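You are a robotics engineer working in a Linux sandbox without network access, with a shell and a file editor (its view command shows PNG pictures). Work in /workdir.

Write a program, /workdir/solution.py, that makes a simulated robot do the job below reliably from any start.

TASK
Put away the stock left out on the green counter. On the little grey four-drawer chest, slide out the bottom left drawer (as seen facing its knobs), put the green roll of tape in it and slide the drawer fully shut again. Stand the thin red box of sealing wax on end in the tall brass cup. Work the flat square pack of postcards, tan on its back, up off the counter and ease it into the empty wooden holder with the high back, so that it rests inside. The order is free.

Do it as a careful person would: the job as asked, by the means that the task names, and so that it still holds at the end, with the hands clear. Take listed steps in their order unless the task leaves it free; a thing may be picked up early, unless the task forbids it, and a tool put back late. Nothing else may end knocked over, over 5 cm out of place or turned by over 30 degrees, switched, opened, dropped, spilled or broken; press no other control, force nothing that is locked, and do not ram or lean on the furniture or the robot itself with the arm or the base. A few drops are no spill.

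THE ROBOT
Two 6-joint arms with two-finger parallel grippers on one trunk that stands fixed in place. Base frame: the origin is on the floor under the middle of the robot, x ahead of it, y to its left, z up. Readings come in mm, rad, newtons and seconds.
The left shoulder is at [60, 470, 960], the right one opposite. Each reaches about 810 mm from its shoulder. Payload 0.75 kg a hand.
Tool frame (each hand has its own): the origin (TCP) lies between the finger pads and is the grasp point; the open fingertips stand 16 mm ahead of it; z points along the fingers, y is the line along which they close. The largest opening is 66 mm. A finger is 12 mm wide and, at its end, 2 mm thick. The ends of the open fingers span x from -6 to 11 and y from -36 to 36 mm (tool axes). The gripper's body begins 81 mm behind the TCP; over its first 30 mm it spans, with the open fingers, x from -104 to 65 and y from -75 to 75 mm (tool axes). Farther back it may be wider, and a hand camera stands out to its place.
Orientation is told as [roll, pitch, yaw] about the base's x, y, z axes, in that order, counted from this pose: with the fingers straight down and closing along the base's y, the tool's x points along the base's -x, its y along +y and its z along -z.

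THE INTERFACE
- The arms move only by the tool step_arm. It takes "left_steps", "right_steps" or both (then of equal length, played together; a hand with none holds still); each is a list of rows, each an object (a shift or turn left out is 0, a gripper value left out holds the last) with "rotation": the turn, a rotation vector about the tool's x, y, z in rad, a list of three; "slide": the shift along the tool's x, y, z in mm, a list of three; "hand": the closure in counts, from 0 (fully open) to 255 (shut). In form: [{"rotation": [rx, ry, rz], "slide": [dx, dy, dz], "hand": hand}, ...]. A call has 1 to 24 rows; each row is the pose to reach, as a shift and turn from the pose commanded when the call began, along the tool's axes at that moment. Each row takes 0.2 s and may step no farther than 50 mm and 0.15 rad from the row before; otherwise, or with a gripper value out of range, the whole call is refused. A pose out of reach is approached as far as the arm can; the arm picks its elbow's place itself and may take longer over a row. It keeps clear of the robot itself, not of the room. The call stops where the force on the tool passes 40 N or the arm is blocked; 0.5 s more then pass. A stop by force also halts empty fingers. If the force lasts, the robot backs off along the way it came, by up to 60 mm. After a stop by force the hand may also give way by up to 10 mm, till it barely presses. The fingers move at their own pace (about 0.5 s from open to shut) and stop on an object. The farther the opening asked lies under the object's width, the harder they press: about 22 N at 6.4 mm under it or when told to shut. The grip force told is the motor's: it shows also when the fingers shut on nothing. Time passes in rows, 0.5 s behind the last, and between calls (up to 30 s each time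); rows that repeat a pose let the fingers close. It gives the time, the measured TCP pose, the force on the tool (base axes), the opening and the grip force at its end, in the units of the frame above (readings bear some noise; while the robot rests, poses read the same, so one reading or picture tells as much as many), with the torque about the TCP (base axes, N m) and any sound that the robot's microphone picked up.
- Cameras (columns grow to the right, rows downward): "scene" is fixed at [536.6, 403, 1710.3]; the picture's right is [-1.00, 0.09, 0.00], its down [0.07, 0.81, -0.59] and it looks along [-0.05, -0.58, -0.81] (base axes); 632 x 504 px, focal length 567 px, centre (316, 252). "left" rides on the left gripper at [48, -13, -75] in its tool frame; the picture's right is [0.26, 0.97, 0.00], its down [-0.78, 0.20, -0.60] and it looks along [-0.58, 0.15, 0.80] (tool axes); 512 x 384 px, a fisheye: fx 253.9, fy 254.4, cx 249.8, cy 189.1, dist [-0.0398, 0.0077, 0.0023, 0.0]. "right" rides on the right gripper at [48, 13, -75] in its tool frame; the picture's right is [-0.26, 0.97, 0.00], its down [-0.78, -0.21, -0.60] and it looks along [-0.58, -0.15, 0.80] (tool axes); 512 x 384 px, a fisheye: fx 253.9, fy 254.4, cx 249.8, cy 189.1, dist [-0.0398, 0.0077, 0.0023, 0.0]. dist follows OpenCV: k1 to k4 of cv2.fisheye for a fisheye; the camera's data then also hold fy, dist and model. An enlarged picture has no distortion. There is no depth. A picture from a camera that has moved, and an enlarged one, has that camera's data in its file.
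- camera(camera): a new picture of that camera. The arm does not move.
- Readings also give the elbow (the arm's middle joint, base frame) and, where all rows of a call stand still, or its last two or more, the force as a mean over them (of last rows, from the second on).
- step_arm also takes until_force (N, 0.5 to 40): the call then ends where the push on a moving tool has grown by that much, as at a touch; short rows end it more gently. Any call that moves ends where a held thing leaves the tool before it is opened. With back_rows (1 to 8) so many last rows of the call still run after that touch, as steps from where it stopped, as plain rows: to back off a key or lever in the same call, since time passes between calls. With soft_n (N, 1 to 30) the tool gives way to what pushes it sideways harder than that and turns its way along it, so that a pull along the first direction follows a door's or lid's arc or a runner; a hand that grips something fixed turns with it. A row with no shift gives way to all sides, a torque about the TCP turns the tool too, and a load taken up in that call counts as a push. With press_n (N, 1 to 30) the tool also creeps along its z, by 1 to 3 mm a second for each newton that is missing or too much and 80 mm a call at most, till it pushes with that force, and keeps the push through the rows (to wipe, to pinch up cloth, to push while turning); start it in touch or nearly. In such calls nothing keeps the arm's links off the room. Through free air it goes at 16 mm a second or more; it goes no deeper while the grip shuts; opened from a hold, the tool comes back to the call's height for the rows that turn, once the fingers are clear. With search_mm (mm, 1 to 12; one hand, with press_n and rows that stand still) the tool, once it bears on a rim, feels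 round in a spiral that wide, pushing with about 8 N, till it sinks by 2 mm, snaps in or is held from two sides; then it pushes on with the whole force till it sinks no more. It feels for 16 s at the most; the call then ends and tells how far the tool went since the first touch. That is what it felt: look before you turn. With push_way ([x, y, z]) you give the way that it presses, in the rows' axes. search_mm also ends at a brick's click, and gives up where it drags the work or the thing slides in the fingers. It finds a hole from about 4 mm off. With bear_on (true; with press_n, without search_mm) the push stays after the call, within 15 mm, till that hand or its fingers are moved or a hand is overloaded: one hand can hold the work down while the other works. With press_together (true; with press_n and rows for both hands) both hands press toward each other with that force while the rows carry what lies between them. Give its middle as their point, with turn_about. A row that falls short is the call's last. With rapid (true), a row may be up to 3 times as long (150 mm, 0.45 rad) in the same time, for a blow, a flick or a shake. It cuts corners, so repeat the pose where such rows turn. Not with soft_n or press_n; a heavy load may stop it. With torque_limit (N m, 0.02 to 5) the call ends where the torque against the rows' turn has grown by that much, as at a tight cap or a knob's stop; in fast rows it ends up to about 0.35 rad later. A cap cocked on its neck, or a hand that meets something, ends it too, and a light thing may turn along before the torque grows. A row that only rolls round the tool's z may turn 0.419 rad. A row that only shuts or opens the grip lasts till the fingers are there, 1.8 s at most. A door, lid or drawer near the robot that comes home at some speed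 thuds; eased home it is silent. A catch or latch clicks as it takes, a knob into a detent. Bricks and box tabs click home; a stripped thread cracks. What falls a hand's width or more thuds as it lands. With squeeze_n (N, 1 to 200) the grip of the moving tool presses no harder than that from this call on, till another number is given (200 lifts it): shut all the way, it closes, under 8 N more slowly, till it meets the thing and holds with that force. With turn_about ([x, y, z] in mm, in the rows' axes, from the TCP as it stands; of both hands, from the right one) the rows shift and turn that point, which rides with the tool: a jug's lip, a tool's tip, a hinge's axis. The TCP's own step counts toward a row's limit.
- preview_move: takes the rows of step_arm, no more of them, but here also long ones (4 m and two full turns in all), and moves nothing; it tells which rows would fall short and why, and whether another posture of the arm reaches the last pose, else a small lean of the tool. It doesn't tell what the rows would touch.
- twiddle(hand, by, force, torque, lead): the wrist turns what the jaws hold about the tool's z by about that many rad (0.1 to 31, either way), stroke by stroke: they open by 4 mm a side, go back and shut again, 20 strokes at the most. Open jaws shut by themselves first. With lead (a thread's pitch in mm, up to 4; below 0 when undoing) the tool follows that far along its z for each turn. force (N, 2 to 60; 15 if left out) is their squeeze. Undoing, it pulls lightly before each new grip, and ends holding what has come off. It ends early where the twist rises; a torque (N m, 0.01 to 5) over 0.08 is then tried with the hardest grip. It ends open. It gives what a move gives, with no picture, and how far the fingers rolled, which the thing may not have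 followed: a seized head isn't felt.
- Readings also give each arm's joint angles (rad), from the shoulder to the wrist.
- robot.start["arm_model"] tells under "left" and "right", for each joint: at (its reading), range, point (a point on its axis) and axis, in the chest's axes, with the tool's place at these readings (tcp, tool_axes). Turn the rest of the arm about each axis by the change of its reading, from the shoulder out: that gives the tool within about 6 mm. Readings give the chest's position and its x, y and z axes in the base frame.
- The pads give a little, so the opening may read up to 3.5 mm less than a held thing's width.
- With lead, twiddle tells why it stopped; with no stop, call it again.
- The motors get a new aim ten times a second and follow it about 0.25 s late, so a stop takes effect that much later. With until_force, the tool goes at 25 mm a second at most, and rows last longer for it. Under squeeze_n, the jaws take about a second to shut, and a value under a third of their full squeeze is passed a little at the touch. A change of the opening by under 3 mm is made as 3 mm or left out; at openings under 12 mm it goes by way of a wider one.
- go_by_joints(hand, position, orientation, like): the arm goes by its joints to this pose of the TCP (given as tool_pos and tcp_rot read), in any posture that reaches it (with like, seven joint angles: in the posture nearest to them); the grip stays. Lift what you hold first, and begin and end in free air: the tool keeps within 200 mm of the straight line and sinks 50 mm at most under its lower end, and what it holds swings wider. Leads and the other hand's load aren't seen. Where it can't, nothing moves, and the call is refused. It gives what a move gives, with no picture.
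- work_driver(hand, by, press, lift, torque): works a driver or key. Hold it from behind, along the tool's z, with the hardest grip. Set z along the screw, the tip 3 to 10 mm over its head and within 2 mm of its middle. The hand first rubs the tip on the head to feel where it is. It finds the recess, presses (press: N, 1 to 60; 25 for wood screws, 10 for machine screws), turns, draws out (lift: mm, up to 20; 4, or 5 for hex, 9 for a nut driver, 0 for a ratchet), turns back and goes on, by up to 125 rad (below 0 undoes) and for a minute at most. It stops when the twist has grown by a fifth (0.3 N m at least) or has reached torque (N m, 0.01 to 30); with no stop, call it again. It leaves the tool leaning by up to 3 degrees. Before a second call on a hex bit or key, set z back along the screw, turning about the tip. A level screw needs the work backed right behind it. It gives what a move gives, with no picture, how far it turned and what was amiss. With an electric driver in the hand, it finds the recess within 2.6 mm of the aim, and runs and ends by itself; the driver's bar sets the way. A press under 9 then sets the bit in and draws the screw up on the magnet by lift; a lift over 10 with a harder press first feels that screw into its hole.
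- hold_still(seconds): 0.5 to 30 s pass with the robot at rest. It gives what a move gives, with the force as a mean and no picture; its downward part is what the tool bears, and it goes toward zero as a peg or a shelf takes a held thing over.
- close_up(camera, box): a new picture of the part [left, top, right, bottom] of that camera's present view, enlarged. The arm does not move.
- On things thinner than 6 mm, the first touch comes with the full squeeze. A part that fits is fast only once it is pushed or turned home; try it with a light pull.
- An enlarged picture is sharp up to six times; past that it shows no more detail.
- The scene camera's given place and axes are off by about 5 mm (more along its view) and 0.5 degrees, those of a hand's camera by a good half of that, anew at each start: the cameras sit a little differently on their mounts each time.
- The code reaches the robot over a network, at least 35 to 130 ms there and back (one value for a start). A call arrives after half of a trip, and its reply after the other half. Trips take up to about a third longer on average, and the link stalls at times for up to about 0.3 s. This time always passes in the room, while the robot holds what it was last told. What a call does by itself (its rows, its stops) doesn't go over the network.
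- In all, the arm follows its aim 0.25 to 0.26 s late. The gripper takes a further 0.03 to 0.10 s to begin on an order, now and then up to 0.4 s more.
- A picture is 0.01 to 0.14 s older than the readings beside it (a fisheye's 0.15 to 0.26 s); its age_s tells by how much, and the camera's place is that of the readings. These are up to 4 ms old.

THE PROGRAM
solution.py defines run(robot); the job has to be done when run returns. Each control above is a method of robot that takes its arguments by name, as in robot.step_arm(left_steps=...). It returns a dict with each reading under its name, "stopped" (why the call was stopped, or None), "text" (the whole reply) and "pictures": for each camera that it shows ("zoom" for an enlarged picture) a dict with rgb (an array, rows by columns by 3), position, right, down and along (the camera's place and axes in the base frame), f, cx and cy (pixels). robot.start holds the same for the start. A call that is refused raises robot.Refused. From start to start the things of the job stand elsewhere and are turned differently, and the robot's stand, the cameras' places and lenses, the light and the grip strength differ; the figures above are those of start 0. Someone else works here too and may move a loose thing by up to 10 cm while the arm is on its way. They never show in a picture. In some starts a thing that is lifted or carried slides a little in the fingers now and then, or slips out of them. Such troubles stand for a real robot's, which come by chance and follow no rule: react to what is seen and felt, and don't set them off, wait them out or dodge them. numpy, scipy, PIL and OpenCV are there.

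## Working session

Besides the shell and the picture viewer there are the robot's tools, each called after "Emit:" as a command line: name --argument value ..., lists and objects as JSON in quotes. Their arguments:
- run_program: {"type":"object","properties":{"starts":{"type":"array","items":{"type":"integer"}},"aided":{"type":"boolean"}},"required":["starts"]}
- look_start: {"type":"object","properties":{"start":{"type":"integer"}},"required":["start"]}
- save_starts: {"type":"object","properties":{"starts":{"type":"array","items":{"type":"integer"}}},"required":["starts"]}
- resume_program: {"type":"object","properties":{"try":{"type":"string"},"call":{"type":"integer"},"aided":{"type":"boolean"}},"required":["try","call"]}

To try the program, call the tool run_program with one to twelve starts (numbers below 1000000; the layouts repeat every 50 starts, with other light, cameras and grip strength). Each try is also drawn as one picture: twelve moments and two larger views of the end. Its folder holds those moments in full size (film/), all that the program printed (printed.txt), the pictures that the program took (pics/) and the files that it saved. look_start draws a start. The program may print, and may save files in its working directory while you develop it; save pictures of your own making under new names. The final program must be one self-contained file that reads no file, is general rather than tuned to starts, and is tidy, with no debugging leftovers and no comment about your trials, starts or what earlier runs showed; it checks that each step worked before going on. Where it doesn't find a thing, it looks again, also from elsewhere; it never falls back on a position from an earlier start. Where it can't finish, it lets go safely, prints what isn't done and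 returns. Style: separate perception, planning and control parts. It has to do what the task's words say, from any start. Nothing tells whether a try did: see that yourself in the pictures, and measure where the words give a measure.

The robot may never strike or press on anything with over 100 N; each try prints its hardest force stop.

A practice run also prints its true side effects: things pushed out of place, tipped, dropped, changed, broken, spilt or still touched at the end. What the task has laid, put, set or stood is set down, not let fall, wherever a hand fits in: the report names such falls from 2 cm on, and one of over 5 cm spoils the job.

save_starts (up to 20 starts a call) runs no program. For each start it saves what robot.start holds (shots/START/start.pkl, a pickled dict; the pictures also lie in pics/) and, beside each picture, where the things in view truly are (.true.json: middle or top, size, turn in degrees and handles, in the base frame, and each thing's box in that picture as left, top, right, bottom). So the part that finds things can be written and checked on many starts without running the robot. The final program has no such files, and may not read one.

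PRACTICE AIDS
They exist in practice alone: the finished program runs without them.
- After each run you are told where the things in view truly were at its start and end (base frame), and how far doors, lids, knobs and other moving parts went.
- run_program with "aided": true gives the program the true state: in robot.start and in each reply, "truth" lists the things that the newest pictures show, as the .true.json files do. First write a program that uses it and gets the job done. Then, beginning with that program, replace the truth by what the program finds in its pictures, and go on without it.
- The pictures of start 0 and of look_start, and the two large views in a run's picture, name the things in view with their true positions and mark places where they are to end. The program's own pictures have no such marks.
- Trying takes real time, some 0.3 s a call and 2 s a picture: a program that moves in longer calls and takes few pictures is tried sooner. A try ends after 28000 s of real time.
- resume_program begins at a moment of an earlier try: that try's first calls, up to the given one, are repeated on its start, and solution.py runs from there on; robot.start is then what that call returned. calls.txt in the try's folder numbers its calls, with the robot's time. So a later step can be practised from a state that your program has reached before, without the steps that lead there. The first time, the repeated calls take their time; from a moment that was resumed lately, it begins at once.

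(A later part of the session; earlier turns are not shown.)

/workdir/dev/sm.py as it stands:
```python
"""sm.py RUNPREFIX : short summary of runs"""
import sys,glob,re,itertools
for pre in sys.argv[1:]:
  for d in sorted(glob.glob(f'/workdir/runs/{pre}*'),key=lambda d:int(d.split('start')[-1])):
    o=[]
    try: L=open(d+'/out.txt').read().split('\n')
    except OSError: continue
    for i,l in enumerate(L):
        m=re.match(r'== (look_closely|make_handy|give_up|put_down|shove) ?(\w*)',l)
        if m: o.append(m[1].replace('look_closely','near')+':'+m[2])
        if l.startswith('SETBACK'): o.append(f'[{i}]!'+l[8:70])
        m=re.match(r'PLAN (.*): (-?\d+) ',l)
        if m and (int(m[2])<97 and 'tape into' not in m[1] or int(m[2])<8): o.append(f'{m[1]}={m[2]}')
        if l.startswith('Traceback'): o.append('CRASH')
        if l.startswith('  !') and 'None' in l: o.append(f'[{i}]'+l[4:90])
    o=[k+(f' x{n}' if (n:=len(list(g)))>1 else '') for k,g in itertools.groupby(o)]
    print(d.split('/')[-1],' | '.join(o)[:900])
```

```bash
cd /workdir/dev; ls; wc -l parts/*.py; python3 sm.py 019
```

```text
__pycache__
build.py
cache
cam.py
common.py
dv.py
ed.py
exp1.py
exp2.py
exp3.py
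fl.py
good_011.py
harness.py
main.py
mf.py
mont.py
parts
pl.py
py
rk.py
show.py
sm.py
sol.py
st.py
tl.py
trk.py
   115 parts/p1_geometry.py
   321 parts/p2_models.py
   382 parts/p3_perception.py
   293 parts/p4_search.py
   151 parts/p5_planning.py
   414 parts/p6_plans.py
   135 parts/p7_control.py
   354 parts/p8_job.py
  2165 total
019_start116 [70]!there is no room to take the knob | make_handy:cup | shove:cup | [123]!the fingers did not meet what they should
019_start124 near:cup | near:tape | [188]178 step_arm None ["right hand out of reach, approached as far as the arm can: row 2 ( | [189]!the right arm was stopped: out of reach | [208]198 step_arm None ["right hand out of reach, approached as far as the arm can: row 4 ( | [209]!the right arm was stopped: out of reach
019_start125 near:holder | near:pack
019_start126 [93]!the tape has moved | near:tape x2
019_start127 
019_start128 put the tape into the drawer=7 | [163]!the drawer has not slid all the way
019_start129 
019_start130 near:cup | near:holder
019_start131 [33]!the left arm was stopped: stopped in row 8 (left hand): the he | give_up:wax | near:wax | give_up:wax | near:wax | give_up:wax | near:wax | give_up:wax | near:wax | give_up:wax | near:wax | give_up:wax | near:wax | give_up:wax | near:wax | give_up:wax | near:wax | give_up:wax | near:wax | give_up:wax | near:wax | give_up:wax | [101]!the wax is not to be seen | near:tape | give_up:tape | near:tape | give_up:tape | near:tape | give_up:tape | near:tape | give_up:tape | near:tape | give_up:tape | near:tape | give_up:tape | near:tape | give_up:tape | near:tape | give_up:tape | near:tape | give_up:tape | [162]!the tape is not to be seen | near:wax | give_up:wax | near:wax | give_up:wax | near:wax | give_up:wax | near:wax | give_up:wax | near:wax | give_up:wax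 | near:wax | give_up:wax | near:wax | give_up:wax | near:wax | give_up:wax | near:wax | give_up:wax | near:wax | give_up:wax | [286
019_start132 [180]!the right arm was stopped: stopped in row 5 (right hand): the  | [204]!the right arm was stopped: stopped in row 10 (right hand): the | near:pack | give_up:pack | near:pack | give_up:pack | near:pack | give_up:pack | near:pack | give_up:pack | near:pack x2 | give_up:pack | near:pack | give_up:pack | near:pack | give_up:pack | near:pack | give_up:pack | near:pack | give_up:pack | near:pack | give_up:pack | [277]!the pack is not to be seen | near:pack | give_up:pack | near:pack | give_up:pack | near:pack | give_up:pack | near:pack | give_up:pack | near:pack | give_up:pack | near:pack | give_up:pack | near:pack | give_up:pack | near:pack | give_up:pack | near:pack | give_up:pack | near:pack | give_up:pack | [348]!the pack is not to be seen
019_start142 [179]!the right arm was stopped: stopped in row 6 (right hand): the 
019_start218 near:wax | [21]!there is no room to stand the wax in the cup | make_handy:wax | put_down:left | put the wax down=91 | near:wax | near:tape x2
```

```bash
cd /workdir/dev; cat parts/p8*.py
```

```text
# ======================================================================================================
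# The job
# ======================================================================================================

ATTEMPTS, ROUNDS = 4, 2
GOOD_MERIT = 92
NUDGED = np.array([1.5, 1.5, 0, 0, 0, 0.015])
IN_FINGERS = np.array([2, 0.5, 2, 0.015, 0.05, 0.015])
SLID_IN_FINGERS = np.array([6, 0.7, 6, 0.02, 0.12, 0.02])
ON_RUNNERS = np.array([3, 0.3, 0.3, 0.002, 0.002, 0.002])


class Job:
    """The chores. Each goes by the present state of things, so it can be taken up again after a setback."""

    def __init__(self, robot):
        self.robot, self.belief = robot, Belief(robot.start)
        self.eyes = Eyes(robot, self.belief)
        self.eyes.first_look()
        self.hands = {side: Hand(robot, self.belief, side) for side in ARMS}
        self.shoved = set()

    def work(self, chores):
        """Does the chores, going over them again if need be, and gives the names of those that are left."""
        for _ in range(ROUNDS):
            left = [name for name, chore in chores.items() if not self.attempt(chore)]
            if not left:
                break
        return left

    def attempt(self, chore):
        for count in range(ATTEMPTS):
            try:
                chore()
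                return True
            except (Setback, self.robot.Refused) as setback:
                print(f"Setback: {setback}.")
                self.recover(keep_hold=count % 2 == 0 and not isinstance(setback, (NoRoom, NotFound)))
                if isinstance(setback, NotFound):
                    break
        return False

    def recover(self, keep_hold):
        """Notes what was lost, gets the hands clear and, unless told to keep it, lays down what they hold."""
        for side, hand in self.hands.items():
            with contextlib.suppress(Setback, self.robot.Refused):
                if self.belief.held(side) and hand.gap < EMPTY_GAP:
                    self.give_up(self.belief.held(side))
                if hand.gripping and not self.belief.held(side):
                    hand.open(hand.gap + 14)
                if not hand.resting:
                    self.withdraw(hand)
        for side, hand in self.hands.items():
            with contextlib.suppress(Setback, self.robot.Refused):
                if self.belief.held(side) and not keep_hold:
                    self.put_down(hand)

    # ---- Chores

    def survey(self):
        self.rest()
        self.eyes.look("scene", *ARMS, watch=[name for name in COLOURS if not self.belief.parent(name)])

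    def stow_wax(self):
        belief = self.belief
        if not self.awaits("wax"):
            return
        self.find("cup")
        hand = self.holding("wax") or self.pick("wax", self.with_room("wax", plan_wax_grasp))
        self.lower(hand, "cup", lambda: plan_wax_setting(belief, hand.side))
        self.let_go(hand, hand.gap + 10)
        self.confirm(hand, "wax")

    def stow_tape(self):
        belief = self.belief
        if not self.awaits("tape"):
            return
        self.slide_drawer(DRAWER_TRAVEL)
        hand = self.holding("tape") or self.pick("tape", self.with_room("tape", plan_tape_grasp))
        if hand.gap > TAPE_OUTER + TAPE_HALF:
            hand = self.hand_over(hand)
        self.lower(hand, "drawer", lambda: plan_posting(belief, hand.side))
        self.let_go(hand, hand.gap + 6)
        self.confirm(hand, "tape")

    def stow_pack(self):
        belief = self.belief
        if not self.awaits("pack"):
            return
        self.find("holder")
        hand = self.holding("pack") or self.peel_pack(*self.with_room("pack", plan_pack_grasp))
        self.lower(hand, "holder", lambda: plan_pack_setting(belief, hand.side)[0])
        _, gap, tipping = plan_pack_setting(belief, hand.side)
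        self.let_go(hand, gap)
        hand.move(*(belief["holder"] @ tool for tool in tipping), step=3, within=None)
        self.confirm(hand, "pack")

    def shut_drawer(self):
        self.slide_drawer(0)

    def clear_hands(self):
        for side, hand in self.hands.items():
            if self.belief.held(side):
                self.put_down(hand)
        self.rest()

    # ---- Skills

    def slide_drawer(self, extension):
        belief = self.belief
        if "drawer" not in belief.ties:
            self.find("chest")
            belief.put("drawer", DRAWER_SHUT, 0.2 * ON_RUNNERS, "chest")
        if abs(drawer_extension(belief) - extension) < 3:
            return
        in_the_way = "cup" if cup_before_drawer(belief) and "cup" not in self.shoved else "tape"
        grasp = self.with_room(in_the_way, lambda belief, least=0: plan_knob_grasp(belief, extension, least))
        hand = self.reach("drawer", grasp)
        self.grip(hand, grasp, force=10)
        try:
            hand.move(belief["chest"] @ drawer_at(extension + (2 if extension else -4)) @ grasp.grip, step=3, within=None)
        finally:
            self.leave_knob(hand, grasp)
        if abs(drawer_extension(belief) - extension) >= 3:
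            raise Setback("the drawer has not slid all the way")

    def leave_knob(self, hand, grasp):
        """Lets go of the knob and sees how far the drawer is out."""
        belief = self.belief
        felt = DRAWER_SHUT[0, 3] - (inverse(belief["chest"]) @ hand.tool @ inverse(grasp.grip))[0, 3]
        poses = drawer_at([np.clip(felt, 0, DRAWER_TRAVEL), *np.linspace(0, DRAWER_TRAVEL, 7)])
        belief.put("drawer", poses[0], ON_RUNNERS, "chest")
        belief.loosen("chest", NUDGED)
        hand.open(KNOB_GAP)
        hand.move(backed(hand.tool, 45), step=10, within=None)
        views = self.eyes.look(hand.side, "close-up", closely=middle_of(belief, "drawer"))
        self.eyes.locate(views, "drawer", [Place(where, ON_RUNNERS, "chest") for where in poses])

    def hand_over(self, giver):
        """Passes the tape to the other hand, which takes it by its faces and so fits into the drawer with it."""
        self.rest()
        showing, grasp = plan_handover(self.belief, giver.side)
        giver.travel(showing)
        self.check_load(giver)
        taker = self.take("tape", grasp)
        giver.open()
        giver.move(backed(giver.tool, 50), step=12, within=None)
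        self.rest()
        self.check_load(taker)
        return taker

    def peel_pack(self, grasp, lifted, grip):
        """Hooks a finger under the pack's overhang, tips the pack up on its far edge and takes it by its faces."""
        hand = self.reach("pack", grasp, (35, 14))
        pack = self.belief["pack"]
        self.eyes.tumbled.add("pack")
        hand.shut(6)
        self.belief.put("pack", inverse(grip), SLID_IN_FINGERS, hand.side)
        with contextlib.suppress(Slipped):
            hand.move(pack @ lifted, step=4, within=None)
        hand.shut()
        hand.move(raised(pack @ lifted, 25), within=None)
        self.check_load(hand)
        return hand

    def shove(self, name, shove):
        """Moves a thing along the counter with the fingertips."""
        belief, hand, planned = self.belief, self.hands[shove.side], self.belief[name]
        clear, near, touching, *moving, leaving = shove.tools
        hand.open(SHOVE_GAP)
        hand.travel(clear)
        for tool, within in ((near, 2), (touching, None)):
            self.eyes.look(hand.side)
            self.insist(name, planned)
            hand.move(tool, step=3, within=within)
        self.shoved.add(name)
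        try:
            hand.move(*moving, step=4, within=None)
        finally:
            belief.put(name, moving[-1] @ inverse(touching) @ planned)
            belief.missing.add(name)
        hand.move(leaving, within=None)

    def with_room(self, name, plan):
        """The plan's outcome; where it finds no good way, the named thing is first moved to a handier place."""
        self.rest()
        try:
            return plan(self.belief, GOOD_MERIT)
        except NoRoom:
            if self.belief.knows(name) and not self.belief.parent(name):
                with contextlib.suppress(NoRoom):
                    self.make_handy(name)
        self.rest()
        return plan(self.belief)

    def make_handy(self, name):
        if name in ("pack", "cup"):
            self.shove(name, plan_pack_drag(self.belief) if name == "pack" else plan_cup_push(self.belief))
        else:
            grasp = plan_wax_lift(self.belief) if name == "wax" else plan_tape_grasp(self.belief, any_arm=True)
            self.put_down(self.pick(name, grasp))
        self.find(name)

    def pick(self, name, grasp):
        hand = self.take(name, grasp)
        hand.move(raised(hand.tool, 35), within=None)
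        self.check_load(hand)
        return hand

    def take(self, name, grasp):
        hand = self.reach(name, grasp)
        self.grip(hand, grasp)
        self.belief.put(name, inverse(grasp.grip), IN_FINGERS, hand.side)
        self.eyes.tumbled.add(name)
        return hand

    def reach(self, name, grasp, stops=(STAND_OFF, 22)):
        """Brings the open fingers round a thing in stages, looking at it after each."""
        belief, hand = self.belief, self.hands[grasp.side]
        planned = belief[name]
        hand.open(grasp.gap)
        hand.travel(backed(planned @ grasp.grip, stops[0]))
        for back in (*stops[1:], 0, 0):
            self.eyes.look(hand.side, *["close-up"] * (back == stops[1]), closely=planned[:3, 3])
            self.insist(name, planned)
            hand.move(backed(belief[name] @ grasp.grip, back), step=6 if back else 4, within=4 if back else 1.5)
        return hand

    def lower(self, hand, target, plan):
        """Brings a held thing through the tool poses, in the target's frame, that the plan gives."""
        belief, name = self.belief, self.belief.held(hand.side)
        self.rest()
        planned = belief[target]
        hand.travel(planned @ plan()[0])
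        self.check_load(hand, planned[:3, 3])
        self.insist(target, planned)
        stages, hold = plan(), belief.within_parent(name)
        hand.travel(belief[target] @ stages[0])
        for count, stage in enumerate(stages[1:], 2):
            self.check_load(hand, planned[:3, 3])
            self.insist(target, planned)
            slide = inverse(belief.within_parent(name)) @ hold
            if SHAPES[name].distance(carry(slide, SHAPES[name].skin)).max() > 7:
                raise Setback(f"the {name} has slid in the fingers")
            hand.move(belief[target] @ stage, step=4, within=2 if count < len(stages) else None)

    def put_down(self, hand):
        tool = plan_put_down(self.belief, hand.side)
        hand.travel(raised(tool, 40))
        self.check_load(hand)
        hand.move(raised(tool, 10))
        hand.move(tool, step=3, within=None)
        self.let_go(hand, hand.gap + 12)
        self.withdraw(hand)

    def let_go(self, hand, gap):
        name = self.belief.held(hand.side)
        self.belief.put(name, self.belief[name], LET_GO)
        hand.open(gap, rows=4)

    def withdraw(self, hand):
        hand.move(plan_way_out(self.belief, hand.side), within=None)

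    def rest(self):
        """Takes the empty hands out of the way."""
        for side, hand in self.hands.items():
            if not hand.resting and not self.belief.held(side):
                hand.travel(plan_rest(self.belief, side))
                hand.open()
                hand.resting = True

    # ---- Looking and checking

    def holding(self, name):
        return self.hands.get(self.belief.parent(name))

    def awaits(self, name):
        """Whether a thing is still to be put away; if so, it is held or has just been seen."""
        if not self.belief.parent(name):
            self.find(name)
        return self.belief.parent(name) != HOMES[name][0]

    def find(self, name):
        """Makes sure where a thing is: by a look over the counter, else closely, else by a search from elsewhere."""
        belief = self.belief
        spots = search_spots(belief, name)
        self.rest()
        evidence = self.eyes.look_for(name, "scene", "close-up", *ARMS, closely=spots[0])
        if evidence > AMPLE_EVIDENCE:
            return
        for spot in spots:
            if not belief.knows(name):
                evidence = self.look_closely(name, spot)
            if belief.knows(name):
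                closer = self.look_closely(name, middle_of(belief, name))
                if closer > 0 and closer + max(evidence, 0) / 2 > GOOD_EVIDENCE:
                    return
            if name in belief.ties:
                self.give_up(name)
        raise NotFound(f"the {name} is not to be seen")

    def look_closely(self, name, point):
        side, tool = plan_lookout(self.belief, point)
        if not self.hands[OTHER[side]].resting:
            self.rest()
        self.hands[side].travel(tool)
        return self.eyes.look_for(name, side, "close-up", closely=point)

    def confirm(self, hand, name):
        """Withdraws the hand that has let go of a thing, and makes sure that the thing is in its place."""
        belief, container = self.belief, HOMES[name][0]
        self.withdraw(hand)
        belief.put(name, inverse(belief[container]) @ belief[name], LET_GO, container)
        if self.eyes.look_for(name, hand.side, "close-up", closely=middle_of(belief, name)) < GOOD_EVIDENCE:
            self.find(name)
        if belief.parent(name) != container:
            raise Setback(f"the {name} is not in the {container}")

    def give_up(self, name):
        """Notes that a thing is no longer known to be where it was; from a hand or a container it may have fallen."""
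        belief = self.belief
        if belief.parent(name):
            belief.put(name, shift(*belief[name][:2, 3], COUNTER_TOP) @ POSTURES[name][0][0])
        belief.missing.add(name)

    def insist(self, name, planned):
        """Breaks off an approach if a thing is no longer where it was when the approach was planned."""
        distance, angle = apart(planned, self.belief[name])
        if not self.belief.knows(name) or distance > 15 or angle > 0.15:
            raise Setback(f"the {name} has moved")

    def grip(self, hand, grasp, force=200):
        if abs(hand.shut(force) - grasp.width + 1) > 4.5:
            hand.open(grasp.gap)
            raise Setback("the fingers did not meet what they should")

    def check_load(self, hand, closely=None):
        """Sees how a held thing sits in the fingers."""
        belief, name = self.belief, self.belief.held(hand.side)
        held = belief.within_parent(name)
        belief.loosen(name, 0.5 * IN_FINGERS)
        views = self.eyes.look(hand.side, "close-up", closely=belief[name][:3, 3] if closely is None else closely)
        swung = inverse(pinch(8)) @ spin(1, [0, -15, 15, -30, 30, -50, 50, -70, 70]) @ pinch(8) @ held
        self.eyes.locate(views, name, [Place(held, IN_FINGERS, hand.side),
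                                       *(Place(where, SLID_IN_FINGERS, hand.side) for where in swung)])


def run(robot):
    job = Job(robot)
    chores = {"a look over the counter": job.survey, "the wax in the cup": job.stow_wax,
              "the tape in the drawer": job.stow_tape, "the drawer shut": job.shut_drawer,
              "the postcards in the holder": job.stow_pack, "the hands clear": job.clear_hands}
    for name in job.work(chores):
        print(f"Not done: {name}.")
```

```bash
cd /workdir/dev; cat parts/p4*.py; cat parts/p7*.py
```

```text
# ======================================================================================================
# Perception: finding things anywhere on the counter
# ======================================================================================================

# Lowest and highest brightness, redness and blueness, counted from the counter's own.
COLOURS = {
    "chest": ((-1.1, 0.12, -0.2), (0.5, 0.5, 0.08)),
    "holder": ((-2.2, 0.5, -0.52), (0.15, 1.4, 0.08)),
    "cup": ((-1.8, 0.05, -1.2), (0.1, 1.45, -0.27)),
    "pack": ((-0.5, 0.05, -0.35), (1.2, 1.15, 0.3)),
    "wax": ((-1.8, 0.7, -0.8), (0.3, 2.4, -0.15)),
    "tape": ((-1.2, 0.04, -0.3), (1.0, 0.55, 0.28)),
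}
# The ways a thing can rest on the counter, the usual one first, each with the turns that tell apart.
POSTURES = {
    "chest": [(np.eye(4), range(-20, 21, 5))],
    "holder": [(np.eye(4), range(0, 360, 6))],
    "cup": [(np.eye(4), [0])],
    "pack": [(shift(z=PACK_HALF[2]), range(0, 180, 6))],
    "wax": [(shift(z=WAX_HALF[2]), range(0, 180, 6)), (shift(z=WAX_HALF[0]) @ spin(1, 90), range(0, 180, 6)),
            (shift(z=WAX_HALF[1]) @ spin(0, 90), range(0, 180, 15))],
    "tape": [(shift(z=TAPE_HALF), [0]), (shift(z=TAPE_OUTER) @ spin(0, 90), range(0, 180, 15))],
}
# Where the stock belongs: the container, the height of its floor, and the x, y, yaws, tilts and turns it may rest at.
HOMES = {
    "wax": ("cup", CUP_FLOOR, range(-12, 13, 8), range(-12, 13, 8), range(0, 180, 15), (-25, 0, 25), [spin(0, 90)]),
    "tape": ("drawer", DRAWER_FLOOR, range(10, 57, 6), range(-21, 22, 7), range(0, 180, 15), (0, 90), [np.eye(4)]),
    "pack": ("holder", HOLDER_FLOOR, (-3, 3), range(-8, 41, 4), [90], range(10, 171, 5), [np.eye(4), spin(2, 90)]),
}
EVEN_SUPPORT = 0.33
REFUTED, ENOUGH_EVIDENCE, GOOD_EVIDENCE, AMPLE_EVIDENCE = -0.06, 0.12, 0.22, 0.7
NEARBY = 140.0
SQUARE = np.array([15, 15, 0, 0, 0, 0.005])

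# A pose in the parent's frame (None is the base), and the doubt about it; the arguments of Belief.put.
Place = collections.namedtuple("Place", "where doubt parent", defaults=(ON_COUNTER, None))


@functools.cache
def berths(name):
    """Poses, in its container's frame, in which a thing can rest on that container's floor."""
    container, floor, *ranges, turns = HOMES[name]
    x, y, yaw, tilt = grid(*ranges)
    poses = np.concatenate([shift(x, y) @ spin(2, yaw) @ spin(1, tilt) @ turned for turned in turns])
    skins = carry(poses, SHAPES[name].skin)
    lifts = floor - skins[..., 2].min(-1)
    fitting = SHAPES[container].distance(skins + (lifts[:, None, None] + 3) * Z).min(-1) > 1.5
    return (shift(z=lifts) @ poses)[fitting]


def find_counter(belief, views, xs, ys):
    """Places the counter, which stands square in front of the robot, at the best of these spots for its corner."""
    spots = np.stack(grid(xs, ys, [COUNTER_TOP]), -1)
    scores, tiles = np.zeros(len(spots)), spots[:, 0] // 50 * 1000 + spots[:, 1] // 50
    for view, tile in itertools.product(views, np.unique(tiles)):
        group = spots[tiles == tile]
        points, ways = own_outline(view, SHAPES["counter"], pose(group.mean(0)))
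        pixels = view.project(points + (group - group.mean(0))[:, None])
        match = view.edge_match(pixels, view.normals(points, ways), 3)
        lengthwise = np.abs(ways[:, 1]) > 0.5
        shown = ~view.lookup(view.blind, pixels[:, lengthwise])
        scores[tiles == tile] += match[:, lengthwise].sum(1) / (shown.sum(1) + 20) + match[:, ~lengthwise].sum(1) / 50
    belief.put("counter", pose(spots[scores.argmax()]), SQUARE)


def relative_tones(belief, view):
    """The picture's tones less those of the bare counter in it, or None if hardly any of that shows."""
    top = carry(belief["counter"], np.stack(grid(np.arange(10, 400, 15), np.arange(100, 940, 15), [0.5]), -1))
    top = top[view.shows(top)]
    bare = top[uncovered(view, top, belief.places(), None)]
    tones = cv2.blur(view.tones, (3, 3))
    return tones - np.median(view.lookup(tones, view.project(bare)), axis=0) if len(bare) > 15 else None


class Search:
    """Weighs and seeks things in pictures taken at one time, by their colours and their edges."""

    def __init__(self, belief, views):
        self.belief, self.views = belief, views
        self.tones = {view: relative_tones(belief, view) for view in views}

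    def coloured(self, view, name):
        low, high = COLOURS[name]
        return ((self.tones[view] > low) & (self.tones[view] < high)).all(-1)

    def evidence(self, name, by_colour=True):
        """Fits a thing to the pictures; above zero they speak for its pose, below zero against it."""
        total = 0.0
        for view in self.views:
            sighting = fit(self.belief, view, [name], reaches=(5, 2)).get(name)
            if sighting is None:
                continue
            merit = sighting.support
            if by_colour and self.tones[view] is not None:
                points = carry(self.belief[name], SHAPES[name].paint)
                points = points[view.shows(points) & uncovered(view, points, self.belief.places(), name)]
                if len(points) > 2:
                    merit *= min(1, 0.3 + view.lookup(self.coloured(view, name), view.project(points)).mean())
            breadth = np.linalg.eigvalsh(np.cov(view.project(sighting.points).T))[0]
            total += sighting.share * min(1, len(sighting.points) / 25) * min(1, breadth / 16) * (merit - EVEN_SUPPORT)
        return total

    def weigh(self, name, place=None):
        """The evidence for a thing's believed place, or for another, and that place refined; the belief is kept."""
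        before = self.belief.save()
        if place:
            self.belief.put(name, *place)
        parent = self.belief.parent(name)
        for view in self.views if parent else ():
            best_fit(self.belief, view, [name])
        evidence = self.evidence(name)
        place = Place(self.belief.within_parent(name), LET_GO if parent else ON_COUNTER, parent)
        self.belief.restore(before)
        return evidence, place

    def choose(self, name, places):
        """Puts a thing at the likeliest of these places, the first being favoured, and gives the evidence for it."""
        before, outcomes = self.belief.save(), []
        for place in places:
            self.belief.restore(before)
            self.belief.put(name, *place)
            for view in self.views:
                best_fit(self.belief, view, [name])
            outcomes.append((self.evidence(name, by_colour=False) - 0.08 * bool(outcomes), self.belief.save()))
            if outcomes[0][0] > AMPLE_EVIDENCE / 2:
                break
        evidence, after = max(outcomes, key=lambda outcome: outcome[0])
        self.belief.restore(after)
        return evidence

    def seek(self, name, tumbled):
        """The best evidence for any resting place of a thing, and that place; places far from the last count less."""
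        belief = self.belief
        last = belief[name][:3, 3] if name in belief.ties else None
        places = [Place(where) for view in self.views if self.tones[view] is not None
                  for posture in POSTURES[name][:None if tumbled else 1]
                  for where in self._candidates(view, name, *posture)]
        if tumbled and belief.knows(HOMES[name][0]):
            places += [place for view in self.views for place in self._berths(view, name)]
        outcomes = [(0.0, None)]
        for evidence, place in (self.weigh(name, place) for place in places):
            point = (belief[place.parent] @ place.where if place.parent else place.where)[:3, 3]
            outcomes.append((evidence - 0.15 * (last is not None and length((point - last)[:2]) > NEARBY), place))
        return max(outcomes, key=lambda outcome: outcome[0])

    def _berths(self, view, name, count=3):
        view.pose = self.belief[view.camera + " camera"]
        container = HOMES[name][0]
        frame = self.belief[container]
        walls = {part: self.belief[part] for part in (container, self.belief.parent(container)) if part}
        if not view.shows(carry(frame, SHAPES[container].skin)).any():
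            return []
        scores = []
        for where in berths(name):
            points, ways = own_outline(view, SHAPES[name], frame @ where)
            seen = view.shows(points) & uncovered(view, points, walls, name)
            match = view.edge_match(view.project(points), view.normals(points, ways), 2.5 / view.pixel_size(frame[:3, 3]))
            scores.append(match[seen].sum() / (seen.sum() + 0.2 * len(seen)))
        return [Place(berths(name)[best], LET_GO, container) for best in np.argsort(scores)[::-1][:count]]

    def _candidates(self, view, name, posture, yaws, count=3):
        view.pose = self.belief[view.camera + " camera"]
        spots = carry(self.belief["counter"], np.stack(grid(np.arange(0, 520, 4), np.arange(60, 940, 4), [0]), -1))
        hidden = view.blind.copy()
        others = {other: where for other, where in self.belief.places().items() if other != name}
        for other, where in others.items():
            if other != "counter":
                hidden |= view.silhouette(SHAPES[other], where)
        coloured = self.coloured(view, name) & ~hidden
        probes = posture[:3, 3] + np.array([[-18, 0, 0], [0, 0, 0], [18, 0, 0]]) if name == "tape" else \
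            carry(posture, SHAPES[name].paint.mean(0, keepdims=True))
        spots = spots[view.lookup(coloured, view.project(spots[:, None] + probes)).any(1)]
        for other, where in others.items():
            spots = spots[SHAPES[other].distance(carry(inverse(where), spots + 15 * Z)) > 6]
        found = [entry for yaw in yaws
                 for entry in self._score(view, SHAPES[name], spin(2, yaw) @ posture, spots, coloured, hidden)]
        chosen = []
        for _, where in sorted(found, key=lambda entry: -entry[0]):
            if len(chosen) < count and all(max(np.array(apart(where, other)) / (15, 0.3)) > 1 for other in chosen):
                chosen.append(where)
        return chosen

    @staticmethod
    def _score(view, shape, posture, spots, coloured, hidden):
        """The best spot for a posture, and its score, in each part of the counter that has the thing's colour."""
        pixels = view.project(spots[:, None] + carry(posture, shape.paint))
        share = view.lookup(coloured, pixels).mean(1) / np.maximum(1 - view.lookup(hidden, pixels).mean(1), 0.4)
        spots, share = spots[share > 0.65], share[share > 0.65]
        tiles = spots[:, 0] // 80 * 1000 + spots[:, 1] // 80
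        for tile in np.unique(tiles):
            group = spots[tiles == tile]
            middle = group.mean(0)
            points, ways = own_outline(view, shape, pose(middle) @ posture, spacing=7)
            match = view.edge_match(view.project(points + (group - middle)[:, None]), view.normals(points, ways),
                                    3.5 / view.pixel_size(middle))
            scores = match.mean(1) + 0.2 * share[tiles == tile]
            yield scores.max(), pose(group[scores.argmax()]) @ posture


class Eyes:
    """Takes pictures and keeps the belief in line with them."""

    def __init__(self, robot, belief):
        self.robot, self.belief = robot, belief
        self.tumbled = set()

    def first_look(self):
        """Finds the counter and the things in the start's pictures and calibrates the hand cameras on the fingers."""
        belief, pictures = self.belief, self.robot.start["pictures"]
        for side in ARMS:
            best_fit(belief, View(side, pictures[side], belief), [side])
        views = [View(camera, pictures[camera], belief) for camera in ("scene", *ARMS)]
        untouched = belief.save()
        find_counter(belief, views[:1], np.arange(150, 450, 5), np.arange(-900, -350, 5))
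        self.take_in(views[:1], COLOURS)
        self.track(views[1:])
        x, y = belief["counter"][:2, 3]
        find_counter(belief, views, x + np.arange(-72, 73, 4), y + np.arange(-150, 150, 4))
        places = belief.places()
        belief.restore(untouched)
        for name, where in places.items():
            belief.put(name, where, SQUARE if name == "counter" else ON_COUNTER)
        self.take_in(views, COLOURS)

    def look(self, *cameras, closely=None, watch=()):
        """Looks with the cameras and gives the views; "close-up" is the scene camera enlarged on a point."""
        views = [self.view(camera, closely) for camera in cameras]
        self.take_in(views, watch)
        return views

    def look_for(self, name, *cameras, closely=None):
        """Like look, but seeks one thing all over the pictures and gives the evidence for where it then is."""
        return self.take_in([self.view(camera, closely) for camera in cameras], [name])[name]

    def locate(self, views, name, places):
        """Settles where a thing is that doesn't simply lie on the counter; see Search.choose."""
        return Search(self.belief, views).choose(name, places)

    def view(self, camera, closely=None):
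        if camera != "close-up":
            return View(camera, self.robot.camera(camera=camera)["pictures"][camera], self.belief)
        whole = View("scene", self.robot.start["pictures"]["scene"], self.belief)
        half = np.minimum(np.array([175, 140]) / whole.pixel_size(closely), whole.size / 2)
        middle = np.clip(whole.project(closely), half, whole.size - half)
        reply = self.robot.close_up(camera="scene", box=[int(edge) for edge in np.r_[middle - half, middle + half]])
        return View("scene", reply["pictures"]["zoom"], self.belief)

    def track(self, views):
        """Fits all known things to each picture, leaving out those that it doesn't bear out; gives their names."""
        belief, doubtful = self.belief, set()
        for view in views:
            before = belief.save()
            parts = best_fit(belief, view, list(belief.places()))
            weak = {name for name, part in parts.items() if part.support < EVEN_SUPPORT}
            if weak:
                belief.restore(before)
                best_fit(belief, view, [name for name in parts if name not in weak])
            doubtful |= weak
        return doubtful

    def take_in(self, views, watch=()):
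        """Updates the belief. Watched, doubtful and missing things are sought anew; gives the evidence for each."""
        belief, before = self.belief, self.belief.save()
        doubtful = self.track(views)
        search, evidence, changes = Search(belief, views), {}, {}
        for name in COLOURS:
            if name not in watch and (belief.parent(name) or belief.knows(name) and name not in doubtful):
                continue
            evidence[name], place = search.weigh(name) if name in belief.ties else (0.0, None)
            if name not in watch and belief.knows(name) and evidence[name] > REFUTED:
                continue
            enough = ENOUGH_EVIDENCE if name in watch else GOOD_EVIDENCE
            better, elsewhere = search.seek(name, name in self.tumbled)
            if better > max(enough, 1.15 * evidence[name] + 0.04):
                evidence[name], changes[name] = better, elsewhere
                belief.put(name, *elsewhere)
            elif evidence[name] > enough and name in belief.missing:
                changes[name] = place
                belief.put(name, *place)
            elif evidence[name] < REFUTED and belief.knows(name):
                changes[name] = None
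                belief.missing.add(name)
        if changes:
            belief.restore(before)
            for name, place in changes.items():
                if place:
                    belief.put(name, *place)
                else:
                    belief.missing.add(name)
            self.track(views)
        return evidence


# ======================================================================================================
# Control: one arm and its gripper
# ======================================================================================================

STILL = np.array([1, 1.5, 2, 3, 3, 6]) / 1000
GENTLE_ROW = np.array([20, 12, 12, 30, 30, 40]) / 1000
TWIST_WEIGHTS = np.array([1, 1, 1, 40, 40, 40])
MOST_ROWS = 24
EMPTY_GAP = 3.0
HELD_UP = 16.0


class Hand:
    """Moves an arm so that its tool, as the belief has it, goes where it is told.

    The joints stick: each rests off its command, to one side after moving up and to the other after moving
    down. Commands lead by that lag, which is learnt as the arm goes, and by the play of the gears.
    """

    def __init__(self, robot, belief, side):
        self.robot, self.belief, self.side, self.arm = robot, belief, side, ARMS[side]
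        self.reply, self.command, self.lag_error = robot.start, None, np.zeros((2, 6))
        self.resting = self.gripping = False
        self._anchor()

    @property
    def tool(self):
        return self.belief[self.side]

    @property
    def gap(self):
        return self.belief.gap[self.side]

    def room(self, **how):
        return Room(self.belief, self.side, **how)

    def travel(self, tool):
        """Goes to a pose by any free way."""
        room = self.room()
        self._follow(joint_line(room.route(room.joints(tool)), 40), gently=False)

    def move(self, *tools, step=6.0, within=2.0):
        """Goes straight through the poses and trims the last one; within=None is for moves that touch things."""
        tools = (self.tool, *tools)
        path = self.room().joints(np.concatenate([between(a, b, step) for a, b in zip(tools, tools[1:])]))
        if self.arm.leeway(path).min() < -0.09:
            raise Setback(f"the {self.side} arm cannot reach")
        self._follow(path, learn=within is not None)
        for _ in range(0 if within is None else 4):
            links = self.belief.links(self.side)
            error = TWIST_WEIGHTS * to_twist(inverse(self.tool) @ tools[-1])
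            if length(error) < within:
                break
            if length(error) > HELD_UP:
                raise Setback(f"the {self.side} arm is held up")
            effects = TWIST_WEIGHTS[:, None] * adjoint(inverse(self.tool)) @ self.arm.jacobian(links)
            change = np.linalg.pinv(effects * [1, 0, 0, 1, 1, 1], rcond=1e-3) @ error
            if length(effects @ change - error) > 0.75 * within:
                change = path[-1] - links
            self._follow([links + change])

    def open(self, gap=FULL_GAP, rows=2):
        """Opens or narrows the fingers to a gap, the more slowly the more rows it takes."""
        gaps, self.gripping = np.linspace(self.gap, gap, rows + 1)[1:], False
        self._call([{"hand": int(np.clip(255 * (1 - part / FULL_GAP), 0, 255))} for part in gaps], squeeze_n=200)

    def shut(self, force=200):
        """Shuts the fingers and gives the gap at which they stop."""
        self.gripping = True
        self._call([{"hand": 255}] * 3, squeeze_n=force)
        return self.gap

    def _lag(self, motors, ways):
        up, down = self.arm.dead_band(motors) + self.lag_error
        return (up + down) / 2 + ways * (up - down) / 2

    def _follow(self, path, gently=True, learn=True):
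        """Runs through true joint angles."""
        belief, side = self.belief, self.side
        reached, motors, ways = belief.links(side), belief.motors[side], np.zeros(6)
        turning, commands, self.resting = motors, [self.arm.solve(self.command)], False
        for goal in path:
            change = goal - reached
            moving = (np.abs(change) > STILL) | (np.sign(change) == ways)
            turning = np.where(moving & (np.sign(change) == -ways), motors, turning)
            reached, ways = np.where(moving, goal, reached), np.where(moving, np.sign(change), ways)
            motors = np.where(moving, goal - belief.state(side + " joints") + belief.play(side) * ways, motors)
            commands.append(motors - self._lag(motors, ways))
        if gently:
            rows = int((np.abs(commands[-1] - commands[-2]) / GENTLE_ROW).max()) + 2
            commands[-2:] = np.linspace(commands[-2], commands[-1], rows)
        belief.moved(side, turning)
        self._drive(commands[1:])
        if gently and learn:
            self.lag_error += 0.5 * np.clip(belief.motors[side] - motors, -0.012, 0.012) * [ways > 0, ways < 0]

    def _drive(self, commands):
        tools = [self.command]
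        for tool in self.arm.tool(np.array(commands)):
            distance, angle = apart(tools[-1], tool)
            tools += list(between(tools[-1], tool, 28)) if distance > 48 or angle > 0.14 else [tool]
        for first in range(1, len(tools), MOST_ROWS):
            batch = tools[first:first + MOST_ROWS]
            twists = [to_twist(inverse(self.command) @ tool) for tool in batch]
            self._call([{"slide": twist[:3].tolist(), "rotation": twist[3:].tolist()} for twist in twists])
            self.command = batch[-1]
            for side in ARMS:
                if self.belief.held(side) and self.belief.gap[side] < EMPTY_GAP:
                    raise Slipped(f"the {self.belief.held(side)} has slipped out")

    def _call(self, rows, **options):
        self._read(self.robot.step_arm(**{self.side + "_steps": rows}, **options))
        stopped = "out of reach" if "out of reach" in self.reply["text"] else self.reply["stopped"]
        if stopped:
            self._anchor()
            raise (Slipped if "left the tool" in stopped else Setback)(f"the {self.side} arm was stopped: {stopped}")

    def _anchor(self):
        """Gives the arm a known command under which it stays where it is."""
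        motors = self.belief.motors[self.side]
        self.command = self.arm.tool(motors - self._lag(motors, 0))
        orientation = Rotation.from_matrix(self.command[:3, :3] @ FINGERS_DOWN).as_euler("xyz")
        try:
            self._read(self.robot.go_by_joints(hand=self.side, position=self.command[:3, 3].tolist(),
                                               orientation=orientation.tolist(), like=self.reply[self.side + "_joint angles"]))
        except self.robot.Refused:
            self.command = self.arm.tool(motors)

    def _read(self, reply):
        self.reply = reply
        for side, arm in ARMS.items():
            self.belief.moved(side, arm.from_reading(reply[side + "_joint angles"]))
            self.belief.gap[side] = reply[side + "_opening"]
```

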